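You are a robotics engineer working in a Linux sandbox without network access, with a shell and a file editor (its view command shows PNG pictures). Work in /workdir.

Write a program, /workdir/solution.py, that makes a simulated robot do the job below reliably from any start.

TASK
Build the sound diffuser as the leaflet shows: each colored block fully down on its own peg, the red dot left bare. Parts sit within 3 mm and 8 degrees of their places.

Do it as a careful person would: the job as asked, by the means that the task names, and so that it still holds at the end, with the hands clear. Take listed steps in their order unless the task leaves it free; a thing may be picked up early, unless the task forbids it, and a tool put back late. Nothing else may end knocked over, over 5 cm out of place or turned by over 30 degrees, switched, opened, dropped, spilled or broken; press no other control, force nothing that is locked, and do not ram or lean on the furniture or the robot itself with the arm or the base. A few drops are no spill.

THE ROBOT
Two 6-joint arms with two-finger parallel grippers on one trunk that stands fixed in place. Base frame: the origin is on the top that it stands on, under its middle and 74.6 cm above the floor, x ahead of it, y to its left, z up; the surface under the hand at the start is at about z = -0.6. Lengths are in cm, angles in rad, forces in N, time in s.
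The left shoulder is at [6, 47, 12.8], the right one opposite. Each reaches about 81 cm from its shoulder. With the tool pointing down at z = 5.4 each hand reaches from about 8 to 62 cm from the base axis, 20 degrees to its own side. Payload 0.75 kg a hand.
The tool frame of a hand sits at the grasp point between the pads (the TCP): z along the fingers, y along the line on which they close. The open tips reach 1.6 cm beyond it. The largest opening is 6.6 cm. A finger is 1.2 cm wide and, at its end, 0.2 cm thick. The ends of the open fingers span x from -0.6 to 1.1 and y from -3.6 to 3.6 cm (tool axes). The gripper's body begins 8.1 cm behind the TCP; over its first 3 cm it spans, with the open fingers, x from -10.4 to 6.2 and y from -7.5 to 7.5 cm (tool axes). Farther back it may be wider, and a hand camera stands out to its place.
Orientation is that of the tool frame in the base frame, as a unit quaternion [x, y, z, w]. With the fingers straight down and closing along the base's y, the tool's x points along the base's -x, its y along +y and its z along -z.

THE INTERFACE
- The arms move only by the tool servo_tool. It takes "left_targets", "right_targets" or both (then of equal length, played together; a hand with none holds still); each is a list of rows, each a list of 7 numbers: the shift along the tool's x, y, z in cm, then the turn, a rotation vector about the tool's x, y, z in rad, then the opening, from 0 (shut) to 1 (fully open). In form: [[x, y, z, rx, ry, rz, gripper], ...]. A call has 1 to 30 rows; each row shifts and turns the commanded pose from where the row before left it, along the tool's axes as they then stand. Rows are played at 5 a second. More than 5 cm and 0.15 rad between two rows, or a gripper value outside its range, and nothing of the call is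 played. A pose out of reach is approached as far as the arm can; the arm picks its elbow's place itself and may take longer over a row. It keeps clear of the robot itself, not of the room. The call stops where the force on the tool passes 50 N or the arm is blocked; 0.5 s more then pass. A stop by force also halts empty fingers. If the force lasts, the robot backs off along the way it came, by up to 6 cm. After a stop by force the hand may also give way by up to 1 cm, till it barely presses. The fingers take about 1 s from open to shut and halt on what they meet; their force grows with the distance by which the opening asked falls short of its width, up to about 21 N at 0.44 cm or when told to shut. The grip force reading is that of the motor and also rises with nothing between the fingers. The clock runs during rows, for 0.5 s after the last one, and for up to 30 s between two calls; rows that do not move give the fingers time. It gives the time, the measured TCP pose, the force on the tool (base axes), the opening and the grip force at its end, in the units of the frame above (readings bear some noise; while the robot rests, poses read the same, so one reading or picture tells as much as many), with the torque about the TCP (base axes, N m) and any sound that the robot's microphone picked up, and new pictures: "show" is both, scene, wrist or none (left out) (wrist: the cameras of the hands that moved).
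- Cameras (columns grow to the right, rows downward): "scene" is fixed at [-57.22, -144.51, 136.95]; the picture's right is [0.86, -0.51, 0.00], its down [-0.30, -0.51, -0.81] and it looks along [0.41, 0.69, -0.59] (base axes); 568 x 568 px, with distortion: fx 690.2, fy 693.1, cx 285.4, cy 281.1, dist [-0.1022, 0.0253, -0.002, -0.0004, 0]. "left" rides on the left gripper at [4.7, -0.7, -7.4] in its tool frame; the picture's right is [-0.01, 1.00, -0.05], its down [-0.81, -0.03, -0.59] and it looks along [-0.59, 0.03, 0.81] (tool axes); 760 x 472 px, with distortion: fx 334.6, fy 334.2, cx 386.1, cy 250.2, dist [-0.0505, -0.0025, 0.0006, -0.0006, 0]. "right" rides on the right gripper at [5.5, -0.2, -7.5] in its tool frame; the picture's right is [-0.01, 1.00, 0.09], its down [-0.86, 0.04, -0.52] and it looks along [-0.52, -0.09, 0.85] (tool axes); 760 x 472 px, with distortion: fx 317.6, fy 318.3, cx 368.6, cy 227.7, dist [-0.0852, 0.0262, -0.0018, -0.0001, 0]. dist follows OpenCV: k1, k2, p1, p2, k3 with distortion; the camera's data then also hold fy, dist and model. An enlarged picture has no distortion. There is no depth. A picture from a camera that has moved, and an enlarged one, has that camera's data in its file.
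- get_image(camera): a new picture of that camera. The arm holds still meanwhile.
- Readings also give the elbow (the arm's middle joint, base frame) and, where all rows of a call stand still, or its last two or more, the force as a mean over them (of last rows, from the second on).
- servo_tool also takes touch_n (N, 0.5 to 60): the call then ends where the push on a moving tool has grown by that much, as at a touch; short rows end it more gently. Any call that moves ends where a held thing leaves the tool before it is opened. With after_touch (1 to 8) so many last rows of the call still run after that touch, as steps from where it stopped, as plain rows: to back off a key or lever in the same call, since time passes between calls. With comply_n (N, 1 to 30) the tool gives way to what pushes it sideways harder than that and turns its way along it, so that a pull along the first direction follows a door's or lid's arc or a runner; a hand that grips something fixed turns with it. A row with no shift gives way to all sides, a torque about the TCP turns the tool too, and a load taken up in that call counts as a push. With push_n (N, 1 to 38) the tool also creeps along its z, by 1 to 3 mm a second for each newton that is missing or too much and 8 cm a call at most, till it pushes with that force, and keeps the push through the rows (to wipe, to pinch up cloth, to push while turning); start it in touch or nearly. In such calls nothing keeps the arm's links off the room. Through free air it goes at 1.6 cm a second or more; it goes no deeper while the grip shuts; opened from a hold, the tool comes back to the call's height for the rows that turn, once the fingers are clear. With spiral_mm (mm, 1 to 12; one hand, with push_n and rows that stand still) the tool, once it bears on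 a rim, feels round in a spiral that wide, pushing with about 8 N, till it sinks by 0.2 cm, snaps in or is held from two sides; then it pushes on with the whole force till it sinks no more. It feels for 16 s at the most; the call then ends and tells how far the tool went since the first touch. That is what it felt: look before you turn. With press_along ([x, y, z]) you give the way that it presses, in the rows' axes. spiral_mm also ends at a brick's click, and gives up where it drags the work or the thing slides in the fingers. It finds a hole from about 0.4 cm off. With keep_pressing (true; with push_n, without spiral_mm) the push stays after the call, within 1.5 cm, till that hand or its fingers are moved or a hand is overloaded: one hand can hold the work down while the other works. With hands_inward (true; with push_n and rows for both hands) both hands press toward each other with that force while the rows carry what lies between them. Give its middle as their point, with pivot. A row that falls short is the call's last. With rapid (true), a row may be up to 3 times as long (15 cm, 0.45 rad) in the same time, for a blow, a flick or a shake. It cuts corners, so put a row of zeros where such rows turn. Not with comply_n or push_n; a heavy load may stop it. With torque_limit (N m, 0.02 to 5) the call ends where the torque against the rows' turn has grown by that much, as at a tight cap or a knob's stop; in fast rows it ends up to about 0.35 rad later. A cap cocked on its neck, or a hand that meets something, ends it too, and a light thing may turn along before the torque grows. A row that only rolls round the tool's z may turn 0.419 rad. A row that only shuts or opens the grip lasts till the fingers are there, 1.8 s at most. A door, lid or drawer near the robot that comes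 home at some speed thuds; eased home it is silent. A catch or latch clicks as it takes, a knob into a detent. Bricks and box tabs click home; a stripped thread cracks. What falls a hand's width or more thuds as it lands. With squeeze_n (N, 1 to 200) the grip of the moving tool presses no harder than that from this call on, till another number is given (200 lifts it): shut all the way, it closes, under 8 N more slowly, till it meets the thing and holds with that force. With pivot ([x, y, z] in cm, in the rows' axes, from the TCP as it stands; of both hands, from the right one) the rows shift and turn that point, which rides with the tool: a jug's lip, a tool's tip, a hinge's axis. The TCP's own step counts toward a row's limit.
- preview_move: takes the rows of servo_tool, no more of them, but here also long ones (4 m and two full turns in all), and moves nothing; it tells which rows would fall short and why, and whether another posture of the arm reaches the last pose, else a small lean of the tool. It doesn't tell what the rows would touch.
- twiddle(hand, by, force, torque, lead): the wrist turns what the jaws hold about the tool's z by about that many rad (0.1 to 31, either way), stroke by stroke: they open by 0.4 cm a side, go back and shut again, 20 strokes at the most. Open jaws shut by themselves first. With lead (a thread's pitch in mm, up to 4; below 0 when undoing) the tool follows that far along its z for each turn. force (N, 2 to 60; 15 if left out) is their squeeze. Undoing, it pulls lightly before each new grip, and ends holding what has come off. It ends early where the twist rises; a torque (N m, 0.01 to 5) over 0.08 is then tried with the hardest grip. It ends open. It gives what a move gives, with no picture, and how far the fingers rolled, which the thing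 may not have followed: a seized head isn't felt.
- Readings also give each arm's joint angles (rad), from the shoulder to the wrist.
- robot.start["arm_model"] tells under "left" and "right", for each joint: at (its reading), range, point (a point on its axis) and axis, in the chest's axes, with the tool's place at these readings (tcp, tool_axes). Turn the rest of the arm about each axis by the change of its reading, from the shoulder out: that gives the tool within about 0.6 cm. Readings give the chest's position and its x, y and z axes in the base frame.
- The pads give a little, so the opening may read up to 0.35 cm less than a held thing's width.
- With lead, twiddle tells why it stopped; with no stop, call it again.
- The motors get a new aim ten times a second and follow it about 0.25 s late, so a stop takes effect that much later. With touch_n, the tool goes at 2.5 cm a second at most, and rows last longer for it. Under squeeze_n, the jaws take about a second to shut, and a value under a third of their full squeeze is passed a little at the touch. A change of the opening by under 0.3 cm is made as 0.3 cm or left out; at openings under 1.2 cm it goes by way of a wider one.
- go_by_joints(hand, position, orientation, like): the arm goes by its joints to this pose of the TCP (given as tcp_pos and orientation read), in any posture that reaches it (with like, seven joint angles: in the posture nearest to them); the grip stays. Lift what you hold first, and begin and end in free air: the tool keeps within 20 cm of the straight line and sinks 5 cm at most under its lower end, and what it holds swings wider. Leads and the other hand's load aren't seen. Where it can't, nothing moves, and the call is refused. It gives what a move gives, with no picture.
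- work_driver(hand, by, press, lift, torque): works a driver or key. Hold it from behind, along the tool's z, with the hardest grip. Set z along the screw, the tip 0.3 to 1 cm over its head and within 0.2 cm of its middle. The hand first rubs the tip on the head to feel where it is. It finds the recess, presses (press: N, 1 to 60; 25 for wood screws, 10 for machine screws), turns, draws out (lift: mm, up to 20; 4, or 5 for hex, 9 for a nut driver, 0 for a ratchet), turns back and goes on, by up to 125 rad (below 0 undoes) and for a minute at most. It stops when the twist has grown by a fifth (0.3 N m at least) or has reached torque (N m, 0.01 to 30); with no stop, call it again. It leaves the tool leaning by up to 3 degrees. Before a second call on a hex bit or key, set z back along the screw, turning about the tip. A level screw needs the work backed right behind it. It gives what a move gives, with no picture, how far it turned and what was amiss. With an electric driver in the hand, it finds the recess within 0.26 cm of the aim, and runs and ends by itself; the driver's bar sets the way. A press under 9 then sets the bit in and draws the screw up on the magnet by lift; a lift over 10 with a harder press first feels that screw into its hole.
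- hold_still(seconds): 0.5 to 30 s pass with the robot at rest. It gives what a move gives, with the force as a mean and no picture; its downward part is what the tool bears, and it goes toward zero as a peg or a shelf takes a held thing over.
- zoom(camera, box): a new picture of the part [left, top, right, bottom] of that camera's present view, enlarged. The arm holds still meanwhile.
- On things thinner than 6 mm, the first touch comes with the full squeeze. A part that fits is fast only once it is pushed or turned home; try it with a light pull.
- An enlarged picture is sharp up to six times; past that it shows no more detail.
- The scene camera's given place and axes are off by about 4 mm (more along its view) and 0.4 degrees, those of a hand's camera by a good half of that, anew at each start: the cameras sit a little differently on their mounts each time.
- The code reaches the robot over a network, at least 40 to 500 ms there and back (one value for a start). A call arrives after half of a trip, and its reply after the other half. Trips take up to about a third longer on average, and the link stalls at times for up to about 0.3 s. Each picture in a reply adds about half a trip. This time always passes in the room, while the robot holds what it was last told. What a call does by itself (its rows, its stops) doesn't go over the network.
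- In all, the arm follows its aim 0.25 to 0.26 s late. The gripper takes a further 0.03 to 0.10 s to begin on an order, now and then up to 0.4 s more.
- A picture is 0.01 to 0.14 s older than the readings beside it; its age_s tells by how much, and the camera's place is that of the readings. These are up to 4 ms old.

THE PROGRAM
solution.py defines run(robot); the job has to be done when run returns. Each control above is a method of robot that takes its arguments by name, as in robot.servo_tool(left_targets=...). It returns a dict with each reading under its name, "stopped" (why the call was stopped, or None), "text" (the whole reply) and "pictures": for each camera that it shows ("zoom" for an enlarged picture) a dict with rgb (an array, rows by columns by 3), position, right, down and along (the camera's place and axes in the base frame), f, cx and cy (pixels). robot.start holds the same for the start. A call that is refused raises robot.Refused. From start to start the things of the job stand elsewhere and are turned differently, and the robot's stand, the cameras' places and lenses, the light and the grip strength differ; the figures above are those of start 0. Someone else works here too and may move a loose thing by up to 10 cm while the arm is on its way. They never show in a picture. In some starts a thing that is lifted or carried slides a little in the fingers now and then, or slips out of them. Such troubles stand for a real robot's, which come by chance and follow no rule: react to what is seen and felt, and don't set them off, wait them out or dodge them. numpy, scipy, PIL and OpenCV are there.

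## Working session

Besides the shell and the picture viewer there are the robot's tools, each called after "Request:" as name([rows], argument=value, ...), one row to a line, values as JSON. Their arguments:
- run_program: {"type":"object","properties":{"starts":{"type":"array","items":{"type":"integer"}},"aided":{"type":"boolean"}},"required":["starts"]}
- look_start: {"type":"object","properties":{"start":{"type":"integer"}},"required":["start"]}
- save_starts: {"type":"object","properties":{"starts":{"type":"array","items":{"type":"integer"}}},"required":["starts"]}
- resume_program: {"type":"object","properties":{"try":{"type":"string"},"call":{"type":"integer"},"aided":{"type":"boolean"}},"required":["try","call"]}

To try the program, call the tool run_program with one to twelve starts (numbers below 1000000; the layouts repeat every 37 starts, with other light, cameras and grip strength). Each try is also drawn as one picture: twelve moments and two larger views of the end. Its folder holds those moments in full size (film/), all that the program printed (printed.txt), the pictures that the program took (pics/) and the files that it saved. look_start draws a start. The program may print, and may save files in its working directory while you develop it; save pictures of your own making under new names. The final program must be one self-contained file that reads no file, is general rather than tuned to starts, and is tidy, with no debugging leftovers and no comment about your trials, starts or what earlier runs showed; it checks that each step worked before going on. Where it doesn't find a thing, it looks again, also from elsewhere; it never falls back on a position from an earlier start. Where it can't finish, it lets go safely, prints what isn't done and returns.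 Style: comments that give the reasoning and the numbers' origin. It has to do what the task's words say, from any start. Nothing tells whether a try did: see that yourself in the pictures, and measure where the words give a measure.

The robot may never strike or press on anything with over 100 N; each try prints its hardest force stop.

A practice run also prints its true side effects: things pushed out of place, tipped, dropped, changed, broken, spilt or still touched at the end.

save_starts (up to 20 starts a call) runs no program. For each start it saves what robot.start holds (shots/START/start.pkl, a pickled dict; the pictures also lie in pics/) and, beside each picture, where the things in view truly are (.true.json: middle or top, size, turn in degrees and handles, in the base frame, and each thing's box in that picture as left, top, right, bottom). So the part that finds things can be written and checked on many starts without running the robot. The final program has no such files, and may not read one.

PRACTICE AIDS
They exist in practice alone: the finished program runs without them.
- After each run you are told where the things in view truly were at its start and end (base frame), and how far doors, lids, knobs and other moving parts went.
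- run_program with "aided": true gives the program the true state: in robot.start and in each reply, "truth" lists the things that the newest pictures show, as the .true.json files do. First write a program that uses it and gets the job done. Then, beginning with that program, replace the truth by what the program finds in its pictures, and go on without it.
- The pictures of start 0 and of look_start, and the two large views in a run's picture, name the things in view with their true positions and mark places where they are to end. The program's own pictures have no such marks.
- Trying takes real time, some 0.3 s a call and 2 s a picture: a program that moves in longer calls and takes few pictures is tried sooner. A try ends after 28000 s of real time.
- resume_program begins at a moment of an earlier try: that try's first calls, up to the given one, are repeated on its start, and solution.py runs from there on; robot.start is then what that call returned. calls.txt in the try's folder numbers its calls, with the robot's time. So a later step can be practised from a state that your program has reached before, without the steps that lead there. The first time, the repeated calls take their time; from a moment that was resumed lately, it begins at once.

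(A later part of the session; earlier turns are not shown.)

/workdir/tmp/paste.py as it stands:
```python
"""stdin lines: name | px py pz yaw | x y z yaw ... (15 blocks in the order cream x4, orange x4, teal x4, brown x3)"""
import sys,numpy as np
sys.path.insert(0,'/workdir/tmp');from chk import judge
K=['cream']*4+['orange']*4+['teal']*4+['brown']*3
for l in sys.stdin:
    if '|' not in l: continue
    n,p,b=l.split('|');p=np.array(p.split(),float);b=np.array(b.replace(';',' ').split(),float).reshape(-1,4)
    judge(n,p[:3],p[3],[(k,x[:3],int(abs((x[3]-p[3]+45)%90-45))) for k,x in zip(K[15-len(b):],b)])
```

Request:
run_program(starts=[2035,2036,2037,2038,2039,2040,2041,2042,2043,2044,2045,2046])

```text
start 2035: the program ran to its end; ended at 1122 s after 618 calls; force stops 0; side effects: none; picture: runs/032_start2035/film.png
truly, at the start (base frame, cm): diffuser panel middle [28.8, 12.6, 1.1], turned -94.0 degrees; cream block middle [19.9, 28.8, 1.2], turned -176.0 degrees; cream block middle [11.6, -16.9, 1.2], turned 76.0 degrees; cream block middle [20.1, -1.4, 1.2], turned -49.0 degrees; cream block middle [8.4, 24.0, 1.2], turned 35.0 degrees; orange block middle [25.4, -12.4, 2.4], turned 157.0 degrees; orange block middle [37.1, -16.8, 2.4], turned -110.0 degrees; orange block middle [30.7, -7.2, 2.4], turned 96.0 degrees; orange block middle [28.2, 39.8, 2.4], turned 71.0 degrees; teal block middle [44.2, 11.9, 3.7], turned -168.0 degrees; teal block middle [50.4, -18.1, 3.7], turned -102.0 degrees; teal block middle [43.8, 27.8, 3.7], turned -64.0 degrees; teal block middle [46.1, 35.0, 3.7], turned -62.0 degrees; brown block middle [47.7, 19.8, 4.9], turned -7.0 degrees; brown block middle [37.0, -6.9, 4.9], turned -150.0 degrees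; brown block middle [43.2, -2.5, 4.9], turned -108.0 degrees
truly, at the end (base frame, cm): diffuser panel middle [28.8, 12.5, 1.1], turned -94.0 degrees; cream block middle [22.8, 19.4, 3.3], turned 176.0 degrees; cream block middle [26.2, 6.2, 3.3], turned 176.0 degrees; cream block middle [30.8, 10.2, 3.3], turned -94.0 degrees; cream block middle [35.4, 14.3, 3.3], turned 176.0 degrees; orange block middle [31.4, 18.8, 4.6], turned -4.0 degrees; orange block middle [34.8, 5.6, 4.5], turned 86.0 degrees; orange block middle [26.8, 14.8, 4.5], turned 176.0 degrees; orange block middle [22.2, 10.8, 4.5], turned -94.0 degrees; teal block middle [22.4, 15.1, 5.8], turned 176.0 degrees; teal block middle [30.5, 5.8, 5.9], turned -94.0 degrees; teal block middle [26.5, 10.5, 5.8], turned -3.0 degrees; teal block middle [35.7, 18.6, 5.8], turned -4.0 degrees; brown block middle [35.2, 9.9, 7.1], turned -94.0 degrees; brown block middle [31.0, 14.5, 7.1], turned -94.0 degrees; brown block middle [27.1, 19.1, 7.1], turned -4.0 degrees
Looking again: the cream block is not where it was
Looking again: the arm was held up
The diffuser is built.

start 2036: the program ran to its end; ended at 990 s after 586 calls; force stops 0; side effects: none; picture: runs/032_start2036/film.png
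truly, at the start (base frame, cm): diffuser panel middle [34.0, 9.9, 0.8], turned 172.0 degrees; cream block middle [27.5, 24.4, 0.9], turned -154.0 degrees; cream block middle [15.5, -13.3, 0.9], turned 145.0 degrees; cream block middle [27.9, -13.3, 0.9], turned -48.0 degrees; cream block middle [29.0, 42.6, 0.9], turned 118.0 degrees; orange block middle [40.5, -5.1, 2.0], turned 1.0 degrees; orange block middle [33.6, -17.4, 2.0], turned 54.0 degrees; orange block middle [31.9, -7.8, 2.0], turned -85.0 degrees; orange block middle [19.2, 14.4, 2.0], turned -7.0 degrees; teal block middle [50.7, 3.1, 3.2], turned -18.0 degrees; teal block middle [49.3, 26.1, 3.2], turned -52.0 degrees; teal block middle [53.6, 39.4, 3.2], turned -87.0 degrees; teal block middle [42.6, 32.7, 3.2], turned -7.0 degrees; brown block middle [48.3, -7.1, 4.4], turned 121.0 degrees; brown block middle [54.7, -21.1, 4.4], turned -62.0 degrees; brown block middle [39.0, 23.7, 4.4], turned -91.0 degrees
truly, at the end (base frame, cm): diffuser panel middle [33.1, 10.0, 0.8], turned 173.0 degrees; cream block middle [39.8, 15.3, 2.9], turned -7.0 degrees; cream block middle [30.8, 8.2, 2.8], turned -96.0 degrees; cream block middle [34.4, 3.8, 2.8], turned -97.0 degrees; cream block middle [27.3, 12.7, 2.8], turned 174.0 degrees; orange block middle [38.9, 7.3, 4.0], turned 84.0 degrees; orange block middle [26.4, 4.7, 4.0], turned 173.0 degrees; orange block middle [35.3, 11.7, 4.0], turned 84.0 degrees; orange block middle [31.8, 16.2, 4.0], turned -97.0 degrees; teal block middle [38.4, 3.3, 5.2], turned -97.0 degrees; teal block middle [31.3, 12.2, 5.2], turned -7.0 degrees; teal block middle [35.8, 15.8, 5.2], turned -97.0 degrees; teal block middle [26.8, 8.7, 5.2], turned -97.0 degrees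; brown block middle [34.8, 7.8, 6.3], turned 173.0 degrees; brown block middle [30.4, 4.3, 6.4], turned -97.0 degrees; brown block middle [39.3, 11.3, 6.3], turned 174.0 degrees
The diffuser is built.

start 2037: the program ran to its end; ended at 1330 s after 722 calls; force stops 0; side effects: none; picture: runs/032_start2037/film.png
truly, at the start (base frame, cm): diffuser panel middle [32.7, 6.5, 1.0], turned -160.0 degrees; cream block middle [20.1, 23.5, 1.1], turned 66.0 degrees; cream block middle [13.7, -18.5, 1.1], turned 137.0 degrees; cream block middle [17.2, -6.5, 1.1], turned 57.0 degrees; cream block middle [8.5, 25.5, 1.1], turned 105.0 degrees; orange block middle [9.1, 16.0, 2.3], turned -105.0 degrees; orange block middle [26.1, -22.2, 2.3], turned 8.0 degrees; orange block middle [47.0, -10.6, 2.3], turned -72.0 degrees; orange block middle [29.0, 38.9, 2.3], turned -136.0 degrees; teal block middle [30.4, -12.6, 3.5], turned -74.0 degrees; teal block middle [40.8, -15.3, 3.5], turned -67.0 degrees; teal block middle [48.1, -17.3, 3.5], turned -66.0 degrees; teal block middle [39.1, 38.9, 3.5], turned -31.0 degrees; brown block middle [39.4, 26.6, 4.7], turned 148.0 degrees; brown block middle [36.7, -9.9, 4.7], turned 31.0 degrees; brown block middle [30.0, 26.1, 4.7], turned -85.0 degrees
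truly, at the end (base frame, cm): diffuser panel middle [32.7, 6.5, 1.0], turned -160.0 degrees; cream block middle [36.5, 14.5, 3.1], turned 20.0 degrees; cream block middle [36.8, 1.3, 3.2], turned -160.0 degrees; cream block middle [26.1, 6.3, 3.1], turned 20.0 degrees; orange block middle [34.0, 9.1, 4.4], turned 110.0 degrees; orange block middle [28.7, 11.6, 4.4], turned 110.0 degrees; orange block middle [29.0, -1.6, 4.3], turned 20.0 degrees; orange block middle [39.4, 6.6, 4.4], turned -160.0 degrees; teal block middle [32.6, 13.0, 5.6], turned -160.0 degrees; teal block middle [27.5, 2.4, 5.6], turned 110.0 degrees; teal block middle [40.8, 2.6, 5.6], turned 20.0 degrees; teal block middle [30.1, 7.7, 5.6], turned 20.0 degrees; brown block middle [37.9, 10.5, 6.8], turned 20.0 degrees; brown block middle [32.9, -0.2, 6.8], turned 20.0 degrees; brown block middle [35.4, 5.2, 6.8], turned -160.0 degrees; small tube middle [32.7, -35.6, 4.0], turned -85.0 degrees
The diffuser is built.

start 2038: the program ran to its end; ended at 1308 s after 795 calls; force stops 0; side effects: none; picture: runs/032_start2038/film.png
truly, at the start (base frame, cm): diffuser panel middle [36.0, 6.2, 1.0], turned -87.0 degrees; cream block middle [11.2, 14.4, 1.1], turned 49.0 degrees; cream block middle [13.9, -25.8, 1.1], turned 64.0 degrees; cream block middle [14.4, 6.8, 1.1], turned 4.0 degrees; cream block middle [18.4, 32.3, 1.1], turned -36.0 degrees; orange block middle [35.5, -9.1, 2.4], turned -101.0 degrees; orange block middle [16.3, -8.9, 2.4], turned 36.0 degrees; orange block middle [34.6, -15.7, 2.4], turned -121.0 degrees; orange block middle [27.9, 24.1, 2.4], turned 128.0 degrees; teal block middle [42.0, -22.6, 3.7], turned -99.0 degrees; teal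 block middle [25.1, -13.2, 3.7], turned -55.0 degrees; teal block middle [21.2, 17.8, 3.7], turned -89.0 degrees; teal block middle [41.5, 31.5, 3.7], turned -64.0 degrees; brown block middle [42.6, 22.9, 5.0], turned -91.0 degrees; brown block middle [35.7, 22.4, 5.0], turned 69.0 degrees; brown block middle [43.4, -8.5, 5.0], turned -13.0 degrees
truly, at the end (base frame, cm): diffuser panel middle [36.0, 6.2, 1.0], turned -87.0 degrees; cream block middle [38.4, 4.0, 3.3], turned -87.0 degrees; cream block middle [28.9, 12.7, 3.3], turned -177.0 degrees; cream block middle [34.1, -0.8, 3.3], turned -87.0 degrees; cream block middle [42.8, 8.8, 3.3], turned -178.0 degrees; orange block middle [33.7, 8.3, 4.6], turned 93.0 degrees; orange block middle [37.9, 13.1, 4.7], turned -177.0 degrees; orange block middle [29.3, 3.5, 4.6], turned 93.0 degrees; orange block middle [43.2, -0.4, 4.6], turned 93.0 degrees; teal block middle [38.7, -0.6, 6.0], turned 93.0 degrees; teal block middle [42.5, 13.3, 5.9], turned 3.0 degrees; teal block middle [29.0, 8.2, 6.0], turned -177.0 degrees; teal block middle [33.8, 3.8, 6.0], turned 93.0 degrees; brown block middle [38.2, 8.6, 7.3], turned -87.0 degrees; brown block middle [33.4, 12.8, 7.3], turned 3.0 degrees; brown block middle [43.0, 4.2, 7.3], turned 3.0 degrees
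Looking again: the orange block is not where it was
The diffuser is built.

start 2039: the program ran to its end; ended at 1196 s after 729 calls; force stops 0; side effects: none; picture: runs/032_start2039/film.png
truly, at the start (base frame, cm): diffuser panel middle [36.0, 7.6, 0.9], turned -80.0 degrees; cream block middle [13.7, 10.7, 1.0], turned -139.0 degrees; cream block middle [30.9, -21.1, 1.0], turned 170.0 degrees; cream block middle [23.5, -7.7, 1.0], turned -61.0 degrees; cream block middle [16.8, 26.2, 1.0], turned -8.0 degrees; orange block middle [43.1, 31.6, 2.2], turned -37.0 degrees; orange block middle [36.8, -24.4, 2.2], turned 79.0 degrees; orange block middle [32.7, -10.9, 2.2], turned -84.0 degrees; orange block middle [17.8, 33.1, 2.2], turned 153.0 degrees; teal block middle [41.1, -9.1, 3.5], turned -122.0 degrees; teal block middle [38.4, -16.9, 3.5], turned -84.0 degrees; teal block middle [27.7, 23.1, 3.5], turned -87.0 degrees; teal block middle [36.5, 31.6, 3.5], turned -108.0 degrees; brown block middle [36.9, 22.2, 4.7], turned -94.0 degrees; brown block middle [56.7, -22.9, 4.7], turned 14.0 degrees; brown block middle [45.9, -20.2, 4.7], turned -132.0 degrees
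truly, at the end (base frame, cm): diffuser panel middle [36.0, 7.5, 0.9], turned -79.0 degrees; cream block middle [38.5, 5.8, 3.1], turned 11.0 degrees; cream block middle [28.4, 12.7, 3.1], turned -79.0 degrees; cream block middle [35.1, 0.7, 3.1], turned 101.0 degrees; cream block middle [42.0, 10.9, 3.1], turned -78.0 degrees; orange block middle [36.9, 14.3, 4.3], turned 11.0 degrees; orange block middle [43.5, 2.3, 4.4], turned 11.0 degrees; orange block middle [33.5, 9.2, 4.4], turned 11.0 degrees; orange block middle [30.0, 4.2, 4.3], turned 11.0 degrees; teal block middle [29.2, 8.3, 5.6], turned 11.0 degrees; teal block middle [39.4, 1.5, 5.6], turned 11.0 degrees; teal block middle [41.1, 15.1, 5.6], turned -169.0 degrees; teal block middle [34.3, 4.9, 5.6], turned -169.0 degrees; brown block middle [37.7, 10.0, 6.9], turned -79.0 degrees; brown block middle [42.8, 6.5, 6.9], turned -79.0 degrees; brown block middle [32.7, 13.5, 6.9], turned 11.0 degrees
Looking again: the orange block is not where it was
The diffuser is built.

start 2040: the program ran to its end; ended at 1001 s after 553 calls; force stops 0; side effects: none; picture: runs/032_start2040/film.png
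truly, at the start (base frame, cm): diffuser panel middle [19.2, 7.7, 1.0], turned -151.0 degrees; cream block middle [9.1, 25.9, 1.1], turned -99.0 degrees; cream block middle [29.7, -9.9, 1.1], turned 23.0 degrees; cream block middle [19.5, -11.0, 1.1], turned 138.0 degrees; cream block middle [19.4, 26.4, 1.1], turned 142.0 degrees; orange block middle [31.3, 30.4, 2.3], turned 18.0 degrees; orange block middle [42.5, 15.5, 2.3], turned -31.0 degrees; orange block middle [39.4, -1.8, 2.3], turned -97.0 degrees; orange block middle [33.1, 20.3, 2.3], turned -110.0 degrees; teal block middle [41.3, -11.6, 3.5], turned 97.0 degrees; teal block middle [39.1, -21.7, 3.5], turned 26.0 degrees; teal block middle [46.5, -0.7, 3.5], turned 167.0 degrees; teal block middle [34.8, 43.0, 3.5], turned -10.0 degrees; brown block middle [39.1, 22.9, 4.8], turned 16.0 degrees; brown block middle [44.6, 9.0, 4.8], turned -74.0 degrees; brown block middle [49.7, -15.4, 4.8], turned 169.0 degrees
truly, at the end (base frame, cm): diffuser panel middle [19.2, 7.7, 1.0], turned -151.0 degrees; cream block middle [21.7, 16.4, 3.2], turned -151.0 degrees; cream block middle [24.2, 3.1, 3.2], turned -151.0 degrees; cream block middle [12.5, 6.5, 3.2], turned 119.0 degrees; cream block middle [18.3, 4.8, 3.2], turned -151.0 degrees; orange block middle [14.2, 12.3, 4.4], turned -61.0 degrees; orange block middle [16.7, -1.0, 4.4], turned -151.0 degrees; orange block middle [25.8, 8.9, 4.4], turned -61.0 degrees; orange block middle [20.0, 10.6, 4.4], turned -151.0 degrees; teal block middle [14.6, 2.7, 5.6], turned -61.0 degrees; teal block middle [27.9, 5.1, 5.6], turned -151.0 degrees; teal block middle [16.3, 8.5, 5.7], turned 29.0 degrees; teal block middle [18.0, 14.3, 5.7], turned -151.0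 degrees; brown block middle [22.1, 6.9, 6.9], turned -151.0 degrees; brown block middle [23.8, 12.6, 6.9], turned 119.0 degrees; brown block middle [20.4, 1.0, 6.9], turned -151.0 degrees
The diffuser is built.

start 2041: the program ran to its end; ended at 967 s after 643 calls; force stops 0; side effects: none; picture: runs/032_start2041/film.png
truly, at the start (base frame, cm): diffuser panel middle [33.2, 5.1, 0.8], turned -76.0 degrees; cream block middle [13.7, 4.3, 0.9], turned -172.0 degrees; cream block middle [6.4, -27.1, 0.9], turned 157.0 degrees; cream block middle [22.8, -12.5, 0.9], turned 62.0 degrees; cream block middle [0.6, 13.4, 0.9], turned 111.0 degrees; orange block middle [22.3, 17.9, 2.1], turned -81.0 degrees; orange block middle [19.8, -26.3, 2.1], turned 112.0 degrees; orange block middle [42.2, -8.1, 2.1], turned -85.0 degrees; orange block middle [31.1, 23.3, 2.1], turned -80.0 degrees; teal block middle [52.3, -25.9, 3.3], turned 161.0 degrees; teal block middle [33.8, -16.7, 3.3], turned -68.0 degrees; teal block middle [46.4, -16.7, 3.3], turned -75.0 degrees; teal block middle [15.4, 27.9, 3.3], turned 96.0 degrees; brown block middle [36.8, 25.2, 4.5], turned -89.0 degrees; brown block middle [32.3, 32.3, 4.5], turned -171.0 degrees; brown block middle [34.5, -10.0, 4.5], turned 76.0 degrees
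truly, at the end (base frame, cm): diffuser panel middle [33.2, 5.1, 0.8], turned -76.0 degrees; cream block middle [35.7, 3.6, 2.9], turned 14.0 degrees; cream block middle [25.6, 9.7, 2.9], turned 14.0 degrees; cream block middle [32.7, -1.5, 2.9], turned -166.0 degrees; cream block middle [38.7, 8.7, 2.9], turned -166.0 degrees; orange block middle [33.7, 11.7, 4.1], turned -76.0 degrees; orange block middle [40.7, 0.6, 4.2], turned -166.0 degrees; orange block middle [30.6, 6.6, 4.1], turned -76.0 degrees; orange block middle [27.6, 1.6, 4.1], turned -166.0 degrees; teal block middle [36.7, -0.5, 5.3], turned -166.0 degrees; teal block middle [31.7, 2.6, 5.3], turned -76.0 degrees; teal block middle [26.6, 5.6, 5.3], turned 14.0 degrees; teal block middle [37.7, 12.8, 5.3], turned 14.0 degrees; brown block middle [29.6, 10.6, 6.6], turned -165.0 degrees; brown block middle [34.7, 7.7, 6.5], turned -166.0 degrees; brown block middle [39.8, 4.7, 6.7], turned 103.0 degrees
The diffuser is built.

start 2042: the program ran to its end; ended at 992 s after 569 calls; force stops 0; side effects: none; picture: runs/032_start2042/film.png
truly, at the start (base frame, cm): diffuser panel middle [38.3, 9.5, 1.5], turned -93.0 degrees; cream block middle [17.3, 25.3, 1.6], turned 156.0 degrees; cream block middle [15.9, -15.0, 1.6], turned 51.0 degrees; cream block middle [19.6, 1.7, 1.6], turned -29.0 degrees; cream block middle [31.4, 40.8, 1.6], turned 45.0 degrees; orange block middle [32.7, -8.8, 3.0], turned -86.0 degrees; orange block middle [33.2, -15.4, 3.0], turned -97.0 degrees; orange block middle [26.2, 29.3, 3.0], turned -105.0 degrees; orange block middle [40.5, 34.0, 3.0], turned -85.0 degrees; teal block middle [42.9, 24.8, 4.3], turned -149.0 degrees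; teal block middle [50.2, 28.5, 4.3], turned -172.0 degrees; teal block middle [40.9, -7.9, 4.3], turned -91.0 degrees; teal block middle [35.5, 25.4, 4.3], turned -16.0 degrees; brown block middle [39.8, -17.4, 5.7], turned 95.0 degrees; brown block middle [48.5, -18.6, 5.7], turned 145.0 degrees; brown block middle [48.0, -5.8, 5.7], turned 101.0 degrees
truly, at the end (base frame, cm): diffuser panel middle [38.3, 9.5, 1.5], turned -93.0 degrees; cream block middle [31.8, 16.8, 3.9], turned 177.0 degrees; cream block middle [35.5, 2.7, 3.9], turned -93.0 degrees; cream block middle [40.4, 7.1, 3.9], turned 87.0 degrees; cream block middle [45.3, 11.4, 3.9], turned 176.0 degrees; orange block middle [44.8, 2.2, 5.2], turned -4.0 degrees; orange block middle [31.2, 7.6, 5.3], turned -3.0 degrees; orange block middle [40.9, 16.3, 5.2], turned -3.0 degrees; orange block middle [36.1, 11.9, 5.2], turned -93.0 degrees; teal block middle [35.8, 7.3, 6.6], turned 177.0 degrees; teal block middle [31.5, 12.3, 6.6], turned 177.0 degrees; teal block middle [40.1, 2.4, 6.6], turned -3.0 degrees; teal block middle [45.5, 16.0, 6.6], turned 177.0 degrees; brown block middle [40.7, 11.5, 7.9], turned 177.0 degrees; brown block middle [36.3, 16.5, 7.9], turned 86.0 degrees; brown block middle [45.0, 6.6, 8.0], turned 87.0 degrees
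The diffuser is built.

start 2043: the program ran to its end; ended at 1275 s after 795 calls; force stops 0; side effects: none; picture: runs/032_start2043/film.png
truly, at the start (base frame, cm): diffuser panel middle [42.8, 4.8, 0.9], turned -104.0 degrees; cream block middle [22.2, 13.4, 1.0], turned 65.0 degrees; cream block middle [22.2, -15.4, 1.0], turned 88.0 degrees; cream block middle [16.7, -10.4, 1.0], turned -104.0 degrees; cream block middle [28.6, 21.2, 1.0], turned -119.0 degrees; orange block middle [46.5, -21.2, 2.3], turned -73.0 degrees; orange block middle [28.5, -25.7, 2.3], turned 109.0 degrees; orange block middle [34.1, -16.2, 2.3], turned -2.0 degrees; orange block middle [53.3, 32.1, 2.3], turned 143.0 degrees; teal block middle [47.7, -12.4, 3.6], turned -63.0 degrees; teal block middle [37.1, 24.3, 3.6], turned 173.0 degrees; teal block middle [41.2, -10.0, 3.6], turned -102.0 degrees; teal block middle [53.9, -26.9, 3.6], turned 155.0 degrees; brown block middle [41.2, 31.6, 5.0], turned -136.0 degrees; brown block middle [31.1, 31.8, 5.0], turned -2.0 degrees; brown block middle [48.9, 20.5, 5.0], turned -164.0 degrees
truly, at the end (base frame, cm): diffuser panel middle [42.8, 4.7, 0.9], turned -104.0 degrees; cream block middle [50.0, 5.3, 3.3], turned -104.0 degrees; cream block middle [38.9, -1.4, 3.2], turned -104.0 degrees; cream block middle [44.4, 2.0, 3.3], turned -104.0 degrees; cream block middle [37.7, 13.1, 3.3], turned 76.0 degrees; orange block middle [35.6, 4.1, 4.6], turned 167.0 degrees; orange block middle [47.9, -3.5, 4.6], turned 166.0 degrees; orange block middle [41.1, 7.5, 4.5], turned 76.0 degrees; orange block middle [46.6, 10.9, 4.5], turned -104.0 degrees; teal block middle [43.4, -2.5, 5.9], turned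 -103.0 degrees; teal block middle [36.6, 8.6, 5.9], turned 167.0 degrees; teal block middle [51.0, 9.8, 5.9], turned -103.0 degrees; teal block middle [40.0, 3.0, 5.9], turned 166.0 degrees; brown block middle [45.6, 6.4, 7.2], turned 77.0 degrees; brown block middle [48.9, 0.9, 7.2], turned -103.0 degrees; brown block middle [42.1, 11.9, 7.2], turned -103.0 degrees
The diffuser is built.

start 2044: the program ran to its end; ended at 1146 s after 617 calls; force stops 0; side effects: none; picture: runs/032_start2044/film.png
truly, at the start (base frame, cm): diffuser panel middle [18.8, 6.2, 0.8], turned 95.0 degrees; cream block middle [1.9, 14.3, 0.9], turned 98.0 degrees; cream block middle [24.7, -22.5, 0.9], turned 5.0 degrees; cream block middle [23.8, -8.8, 0.9], turned 132.0 degrees; cream block middle [6.1, 26.0, 0.9], turned -126.0 degrees; orange block middle [14.8, 25.7, 2.3], turned 151.0 degrees; orange block middle [17.7, -23.8, 2.3], turned -176.0 degrees; orange block middle [27.8, 26.6, 2.3], turned -80.0 degrees; orange block middle [23.8, 33.2, 2.3], turned -40.0 degrees; teal block middle [31.0, -8.3, 3.6], turned -70.0 degrees; teal block middle [43.3, -17.8, 3.6], turned 129.0 degrees; teal block middle [50.5, -20.2, 3.6], turned -32.0 degrees; teal block middle [32.2, 32.7, 3.6], turned -10.0 degrees; brown block middle [31.4, -15.2, 5.0], turned 76.0 degrees; brown block middle [40.2, 23.3, 5.0], turned -66.0 degrees; brown block middle [39.4, -9.1, 5.0], turned -76.0 degrees
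truly, at the end (base frame, cm): diffuser panel middle [18.7, 6.2, 0.8], turned 95.0 degrees; cream block middle [20.4, 13.3, 3.2], turned 95.0 degrees; cream block middle [16.2, 8.3, 3.2], turned 95.0 degrees; cream block middle [26.2, -0.1, 3.2], turned 95.0 degrees; cream block middle [12.0, 3.3, 3.2], turned 5.0 degrees; orange block middle [17.0, -0.9, 4.5], turned -85.0 degrees; orange block middle [25.4, 9.1, 4.5], turned -85.0 degrees; orange block middle [11.2, 12.5, 4.6], turned -85.0 degrees; orange block middle [21.2, 4.1, 4.6], turned -85.0 degrees; teal block middle [25.8, 4.5, 5.9], turned 95.0 degrees; teal block middle [12.4, -1.3, 5.9], turned 5.0 degrees; teal block middle [20.8, 8.7, 5.9], turned 95.0 degrees; teal block middle [15.8, 12.9, 5.9], turned 5.0 degrees; brown block middle [16.6, 3.7, 7.2], turned -175.0 degrees; brown block middle [11.6, 7.9, 7.2], turned -85.0 degrees; brown block middle [21.6, -0.5, 7.2], turned -175.0 degrees
Looking again: the orange block is not where it was
The diffuser is built.

start 2045: the program ran to its end; ended at 957 s after 608 calls; force stops 0; side effects: none; picture: runs/032_start2045/film.png
truly, at the start (base frame, cm): diffuser panel middle [27.7, 5.7, 1.2], turned -90.0 degrees; cream block middle [13.2, 18.3, 1.3], turned -46.0 degrees; cream block middle [12.2, -20.7, 1.3], turned 12.0 degrees; cream block middle [13.1, -8.2, 1.3], turned -91.0 degrees; cream block middle [10.7, 33.4, 1.3], turned 21.0 degrees; orange block middle [22.3, 22.0, 2.5], turned -95.0 degrees; orange block middle [25.0, -11.5, 2.5], turned -116.0 degrees; orange block middle [32.4, 25.8, 2.5], turned -14.0 degrees; orange block middle [40.2, 38.2, 2.5], turned 157.0 degrees; teal block middle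 [36.3, -23.8, 3.8], turned -82.0 degrees; teal block middle [18.0, -18.5, 3.8], turned -7.0 degrees; teal block middle [41.7, -5.5, 3.8], turned 44.0 degrees; teal block middle [39.6, 24.7, 3.8], turned 114.0 degrees; brown block middle [28.2, 34.2, 5.1], turned 148.0 degrees; brown block middle [49.2, -25.8, 5.1], turned -92.0 degrees; brown block middle [41.2, -12.6, 5.1], turned -123.0 degrees
truly, at the end (base frame, cm): diffuser panel middle [27.6, 5.5, 1.2], turned -89.0 degrees; cream block middle [21.0, 11.9, 3.4], turned -89.0 degrees; cream block middle [25.5, -1.1, 3.4], turned -89.0 degrees; cream block middle [29.8, 3.3, 3.4], turned -180.0 degrees; cream block middle [34.1, 7.7, 3.4], turned 180.0 degrees; orange block middle [25.4, 7.6, 4.7], turned 0.0 degrees; orange block middle [21.1, 3.2, 4.7], turned -179.0 degrees; orange block middle [29.7, 12.0, 4.7], turned 91.0 degrees; orange block middle [34.1, -0.9, 4.7], turned 1.0 degrees; teal block middle [25.5, 3.2, 6.0], turned 1.0 degrees; teal block middle [29.8, -1.0, 5.9], turned 90.0 degrees; teal block middle [21.1, 7.6, 6.0], turned 90.0 degrees; teal block middle [34.0, 12.1, 6.0], turned -179.0 degrees; brown block middle [25.3, 12.0, 7.2], turned 1.0 degrees; brown block middle [34.1, 3.3, 7.2], turned 90.0 degrees; brown block middle [29.7, 7.6, 7.2], turned 1.0 degrees
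The diffuser is built.

start 2046: the program ran to its end; ended at 1284 s after 738 calls; force stops 0; side effects: none; picture: runs/032_start2046/film.png
truly, at the start (base frame, cm): diffuser panel middle [40.3, 16.1, 0.7], turned 92.0 degrees; cream block middle [20.6, 7.5, 0.8], turned -140.0 degrees; cream block middle [19.6, -16.1, 0.8], turned 155.0 degrees; cream block middle [31.2, -15.5, 0.8], turned -95.0 degrees; cream block middle [16.3, 22.2, 0.8], turned -46.0 degrees; orange block middle [32.4, -0.1, 2.0], turned 72.0 degrees; orange block middle [32.0, 36.2, 2.0], turned -76.0 degrees; orange block middle [41.6, 30.0, 2.0], turned -58.0 degrees; orange block middle [48.3, -19.6, 2.0], turned 114.0 degrees; teal block middle [33.4, 29.7, 3.2], turned 104.0 degrees; teal block middle [40.2, 38.0, 3.2], turned 136.0 degrees; teal block middle [42.5, 1.6, 3.2], turned -80.0 degrees; teal block middle [44.1, -8.2, 3.2], turned 105.0 degrees; brown block middle [47.9, 37.6, 4.4], turned -6.0 degrees; brown block middle [55.4, -18.4, 4.4], turned -91.0 degrees; brown block middle [51.0, -4.3, 4.4], turned 3.0 degrees
truly, at the end (base frame, cm): diffuser panel middle [40.2, 16.1, 0.7], turned 92.0 degrees; cream block middle [46.7, 10.1, 2.9], turned -88.0 degrees; cream block middle [34.1, 13.8, 2.9], turned 2.0 degrees; cream block middle [42.0, 22.4, 2.9], turned -178.0 degrees; orange block middle [42.4, 14.1, 4.1], turned 2.0 degrees; orange block middle [33.8, 22.1, 4.1], turned -88.0 degrees; orange block middle [46.3, 18.4, 4.1], turned -178.0 degrees; orange block middle [38.4, 9.8, 4.1], turned -88.0 degrees; teal block middle [46.4, 14.3, 5.3], turned 2.0 degrees; teal block middle [42.2, 18.3, 5.3], turned -177.0 degrees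; teal block middle [37.9, 22.2, 5.3], turned -88.0 degrees; teal block middle [34.2, 9.6, 5.3], turned 92.0 degrees; brown block middle [42.5, 10.0, 6.5], turned -178.0 degrees; brown block middle [38.2, 14.0, 6.5], turned -177.0 degrees; brown block middle [33.9, 17.8, 6.5], turned 93.0 degrees; small tube middle [41.5, -36.4, 3.5], turned -83.0 degrees
Looking again: the cream block is not where it was
The diffuser is built.
```

```bash
cd /workdir && md5sum solution.py && sed -n '/^def judge/,/^if __name/p' tmp/chk.py && sed -i 's/for k,x in zip(K,b)/for k,x in zip(K[15-len(b):],b)/' tmp/paste.py && python3 tmp/paste.py <<'E'
2035|28.8 12.5 1.1 -94|22.8 19.4 3.3 176;26.2 6.2 3.3 176;30.8 10.2 3.3 -94;35.4 14.3 3.3 176;31.4 18.8 4.6 -4;34.8 5.6 4.5 86;26.8 14.8 4.5 176;22.2 10.8 4.5 -94;22.4 15.1 5.8 176;30.5 5.8 5.9 -94;26.5 10.5 5.8 -3;35.7 18.6 5.8 -4;35.2 9.9 7.1 -94;31.0 14.5 7.1 -94;27.1 19.1 7.1 -4
2036|33.1 10.0 0.8 173|39.8 15.3 2.9 -7;30.8 8.2 2.8 -96;34.4 3.8 2.8 -97;27.3 12.7 2.8 174;38.9 7.3 4.0 84;26.4 4.7 4.0 173;35.3 11.7 4.0 84;31.8 16.2 4.0 -97;38.4 3.3 5.2 -97;31.3 12.2 5.2 -7;35.8 15.8 5.2 -97;26.8 8.7 5.2 -97;34.8 7.8 6.3 173;30.4 4.3 6.4 -97;39.3 11.3 6.3 174
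2037|32.7 6.5 1.0 -160|36.5 14.5 3.1 20;36.8 1.3 3.2 -160;26.1 6.3 3.1 20;34.0 9.1 4.4 110;28.7 11.6 4.4 110;29.0 -1.6 4.3 20;39.4 6.6 4.4 -160;32.6 13.0 5.6 -160;27.5 2.4 5.6 110;40.8 2.6 5.6 20;30.1 7.7 5.6 20;37.9 10.5 6.8 20;32.9 -0.2 6.8 20;35.4 5.2 6.8 -160
2038|36.0 6.2 1.0 -87|38.4 4.0 3.3 -87;28.9 12.7 3.3 -177;34.1 -0.8 3.3 -87;42.8 8.8 3.3 -178;33.7 8.3 4.6 93;37.9 13.1 4.7 -177;29.3 3.5 4.6 93;43.2 -0.4 4.6 93;38.7 -0.6 6.0 93;42.5 13.3 5.9 3;29.0 8.2 6.0 -177;33.8 3.8 6.0 93;38.2 8.6 7.3 -87;33.4 12.8 7.3 3;43.0 4.2 7.3 3
2039|36.0 7.5 0.9 -79|38.5 5.8 3.1 11;28.4 12.7 3.1 -79;35.1 0.7 3.1 101;42.0 10.9 3.1 -78;36.9 14.3 4.3 11;43.5 2.3 4.4 11;33.5 9.2 4.4 11;30.0 4.2 4.3 11;29.2 8.3 5.6 11;39.4 1.5 5.6 11;41.1 15.1 5.6 -169;34.3 4.9 5.6 -169;37.7 10.0 6.9 -79;42.8 6.5 6.9 -79;32.7 13.5 6.9 11
2040|19.2 7.7 1.0 -151|21.7 16.4 3.2 -151;24.2 3.1 3.2 -151;12.5 6.5 3.2 119;18.3 4.8 3.2 -151;14.2 12.3 4.4 -61;16.7 -1.0 4.4 -151;25.8 8.9 4.4 -61;20.0 10.6 4.4 -151;14.6 2.7 5.6 -61;27.9 5.1 5.6 -151;16.3 8.5 5.7 29;18.0 14.3 5.7 -151;22.1 6.9 6.9 -151;23.8 12.6 6.9 119;20.4 1.0 6.9 -151
2041|33.2 5.1 0.8 -76|35.7 3.6 2.9 14;25.6 9.7 2.9 14;32.7 -1.5 2.9 -166;38.7 8.7 2.9 -166;33.7 11.7 4.1 -76;40.7 0.6 4.2 -166;30.6 6.6 4.1 -76;27.6 1.6 4.1 -166;36.7 -0.5 5.3 -166;31.7 2.6 5.3 -76;26.6 5.6 5.3 14;37.7 12.8 5.3 14;29.6 10.6 6.6 -165;34.7 7.7 6.5 -166;39.8 4.7 6.7 103
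2042|38.3 9.5 1.5 -93|31.8 16.8 3.9 177;35.5 2.7 3.9 -93;40.4 7.1 3.9 87;45.3 11.4 3.9 176;44.8 2.2 5.2 -4;31.2 7.6 5.3 -3;40.9 16.3 5.2 -3;36.1 11.9 5.2 -93;35.8 7.3 6.6 177;31.5 12.3 6.6 177;40.1 2.4 6.6 -3;45.5 16.0 6.6 177;40.7 11.5 7.9 177;36.3 16.5 7.9 86;45.0 6.6 8.0 87
2043|42.8 4.7 0.9 -104|50.0 5.3 3.3 -104;38.9 -1.4 3.2 -104;44.4 2.0 3.3 -104;37.7 13.1 3.3 76;35.6 4.1 4.6 167;47.9 -3.5 4.6 166;41.1 7.5 4.5 76;46.6 10.9 4.5 -104;43.4 -2.5 5.9 -103;36.6 8.6 5.9 167;51.0 9.8 5.9 -103;40.0 3.0 5.9 166;45.6 6.4 7.2 77;48.9 0.9 7.2 -103;42.1 11.9 7.2 -103
2044|18.7 6.2 0.8 95|20.4 13.3 3.2 95;16.2 8.3 3.2 95;26.2 -0.1 3.2 95;12.0 3.3 3.2 5;17.0 -0.9 4.5 -85;25.4 9.1 4.5 -85;11.2 12.5 4.6 -85;21.2 4.1 4.6 -85;25.8 4.5 5.9 95;12.4 -1.3 5.9 5;20.8 8.7 5.9 95;15.8 12.9 5.9 5;16.6 3.7 7.2 -175;11.6 7.9 7.2 -85;21.6 -0.5 7.2 -175
2045|27.6 5.5 1.2 -89|21.0 11.9 3.4 -89;25.5 -1.1 3.4 -89;29.8 3.3 3.4 -180;34.1 7.7 3.4 180;25.4 7.6 4.7 0;21.1 3.2 4.7 -179;29.7 12.0 4.7 91;34.1 -0.9 4.7 1;25.5 3.2 6.0 1;29.8 -1.0 5.9 90;21.1 7.6 6.0 90;34.0 12.1 6.0 -179;25.3 12.0 7.2 1;34.1 3.3 7.2 90;29.7 7.6 7.2 1
2046|40.2 16.1 0.7 92|46.7 10.1 2.9 -88;34.1 13.8 2.9 2;42.0 22.4 2.9 -178;42.4 14.1 4.1 2;33.8 22.1 4.1 -88;46.3 18.4 4.1 -178;38.4 9.8 4.1 -88;46.4 14.3 5.3 2;42.2 18.3 5.3 -177;37.9 22.2 5.3 -88;34.2 9.6 5.3 92;42.5 10.0 6.5 -178;38.2 14.0 6.5 -177;33.9 17.8 6.5 93
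E
for s in 2037 2046; do ls runs/032_start$s; ls runs/032_start$s/pics | tail -7; done
```

```text
4c10743d0bf117f41ee2499cabaa0137  solution.py
def judge(name,p,yaw,B,s=None):
    P=np.array([b[1] for b in B]);best=None
    for s_ in ([s] if s else np.arange(.9,1.1,.002)):
        for dy in (-.4,-.2,0,.2,.4):
            a=np.radians(yaw+dy);R=np.array([[np.cos(a),-np.sin(a)],[np.sin(a),np.cos(a)]]);L=(P[:,:2]-p[:2])@R
            c=np.round(L/(4.3*s_)+1.5);e=np.c_[L-(c-1.5)*4.3*s_,P[:,2]-p[2]-np.array([(0.45+H[b[0]]/2)*s_ for b in B])]
            k=np.minimum(np.linalg.norm(e,axis=1),.4).sum()
            if best is None or k<best[0]: best=(k,c,e,s_)
    _,c,e,s=best;n=np.linalg.norm(e,axis=1);d={tuple(int(x) for x in k):b[0][0].upper() for k,b in zip(c,B)}
    chart=''.join(d.get((i,j),'.') for i in range(4) for j in range(4));i=n.argmax()
    print(name,len(B),chart,'OK' if chart=='CBOTTOBCOTCB.CTO' and n.max()<.3 else 'CHECK','worst %.2f %s%s'%(n.max(),B[i][0],c[i].astype(int)),'maxz %.2f'%e[:,2].max(),'tilt',sorted(b[2] for b in B)[-3:],'top3',np.sort(n)[-3:].round(2))
if __name__=='__main__':
2035 15 CBOTTOBCOTCB.CTO OK worst 0.12 teal[3 2] maxz 0.08 tilt [0, 0, 1] top3 [0.1  0.11 0.12]
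2036 15 CBOTTOBCOTCB.CTO OK worst 0.10 brown[1 2] maxz 0.04 tilt [1, 1, 1] top3 [0.08 0.1  0.1 ]
2037 14 CBOTTOBCOT.B.CTO CHECK worst 0.15 orange[2 0] maxz 0.06 tilt [0, 0, 0] top3 [0.13 0.14 0.15]
2038 15 CBOTTOBCOTCB.CTO OK worst 0.13 brown[0 1] maxz 0.04 tilt [0, 0, 1] top3 [0.12 0.13 0.13]
2039 15 CBOTTOBCOTCB.CTO OK worst 0.11 teal[1 0] maxz 0.03 tilt [0, 0, 1] top3 [0.09 0.1  0.11]
2040 15 CBOTTOBCOTCB.CTO OK worst 0.10 teal[0 3] maxz 0.03 tilt [0, 0, 0] top3 [0.06 0.08 0.1 ]
2041 15 CBOTTOBCOTCB.CTO OK worst 0.17 brown[2 3] maxz 0.14 tilt [0, 1, 1] top3 [0.11 0.13 0.17]
2042 15 CBOTTOBCOTCB.CTO OK worst 0.23 brown[2 3] maxz 0.11 tilt [1, 1, 1] top3 [0.14 0.17 0.23]
2043 15 CBOTTOBCOTCB.CTO OK worst 0.14 cream[0 0] maxz 0.06 tilt [1, 1, 1] top3 [0.1  0.12 0.14]
2044 15 CBOTTOBCOTCB.CTO OK worst 0.09 orange[3 3] maxz 0.09 tilt [0, 0, 0] top3 [0.05 0.09 0.09]
2045 15 CBOTTOBCOTCB.CTO OK worst 0.13 teal[2 1] maxz 0.06 tilt [1, 1, 1] top3 [0.1  0.1  0.13]
2046 14 CBOTTOBCOT.B.CTO CHECK worst 0.14 teal[1 0] maxz 0.07 tilt [1, 1, 1] top3 [0.12 0.13 0.14]
calls.txt
film
film.png
pics
printed.txt
solution.py
770_left.png
773_left.json
773_left.png
775_left.json
775_left.png
777_left.json
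777_left.png
calls.txt
film
film.png
pics
printed.txt
solution.py
783_left.png
787_left.json
787_left.png
789_left.json
789_left.png
792_left.json
792_left.png
```

View /workdir/runs/032_start2037/film.png

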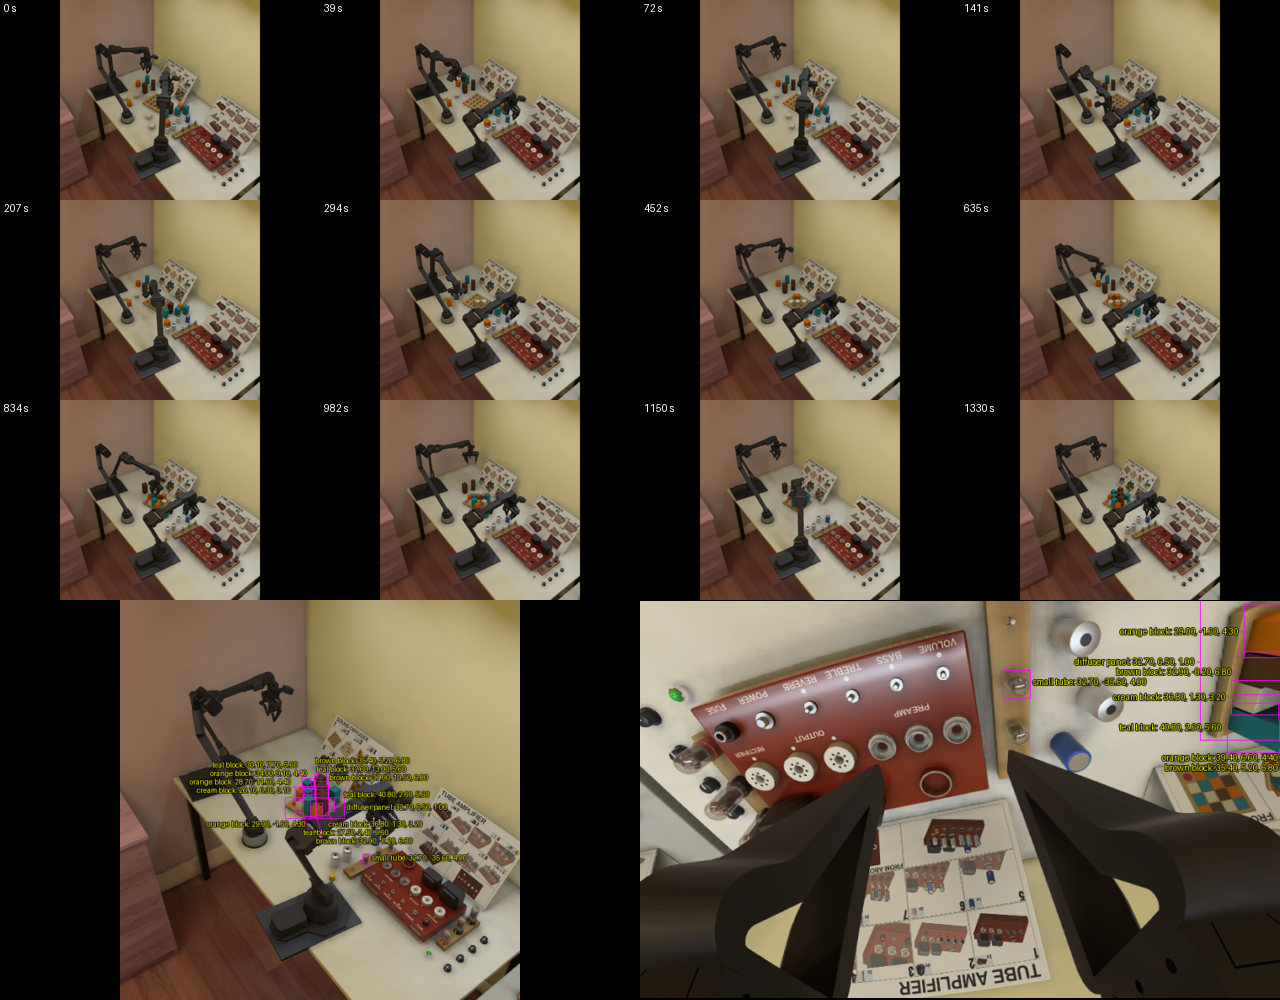

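```bash
cd /workdir && cat > tmp/last.py <<'E'
import sys,glob,cv2,numpy as np
rows=[]
for r in sys.argv[1:]:
    fs=sorted(glob.glob(f'/workdir/runs/{r}/pics/*.png'),key=lambda f:int(f.split('/')[-1].split('_')[0]))[-3:]
    rows.append(np.hstack([cv2.resize(cv2.imread(f)[0:330,200:560],None,fx=1.4,fy=1.4) for f in fs]))
cv2.imwrite('/workdir/tmp/a.png',np.vstack(rows))
E
python3 tmp/last.py 032_start2037 032_start2046
```

```text
(no output)
```

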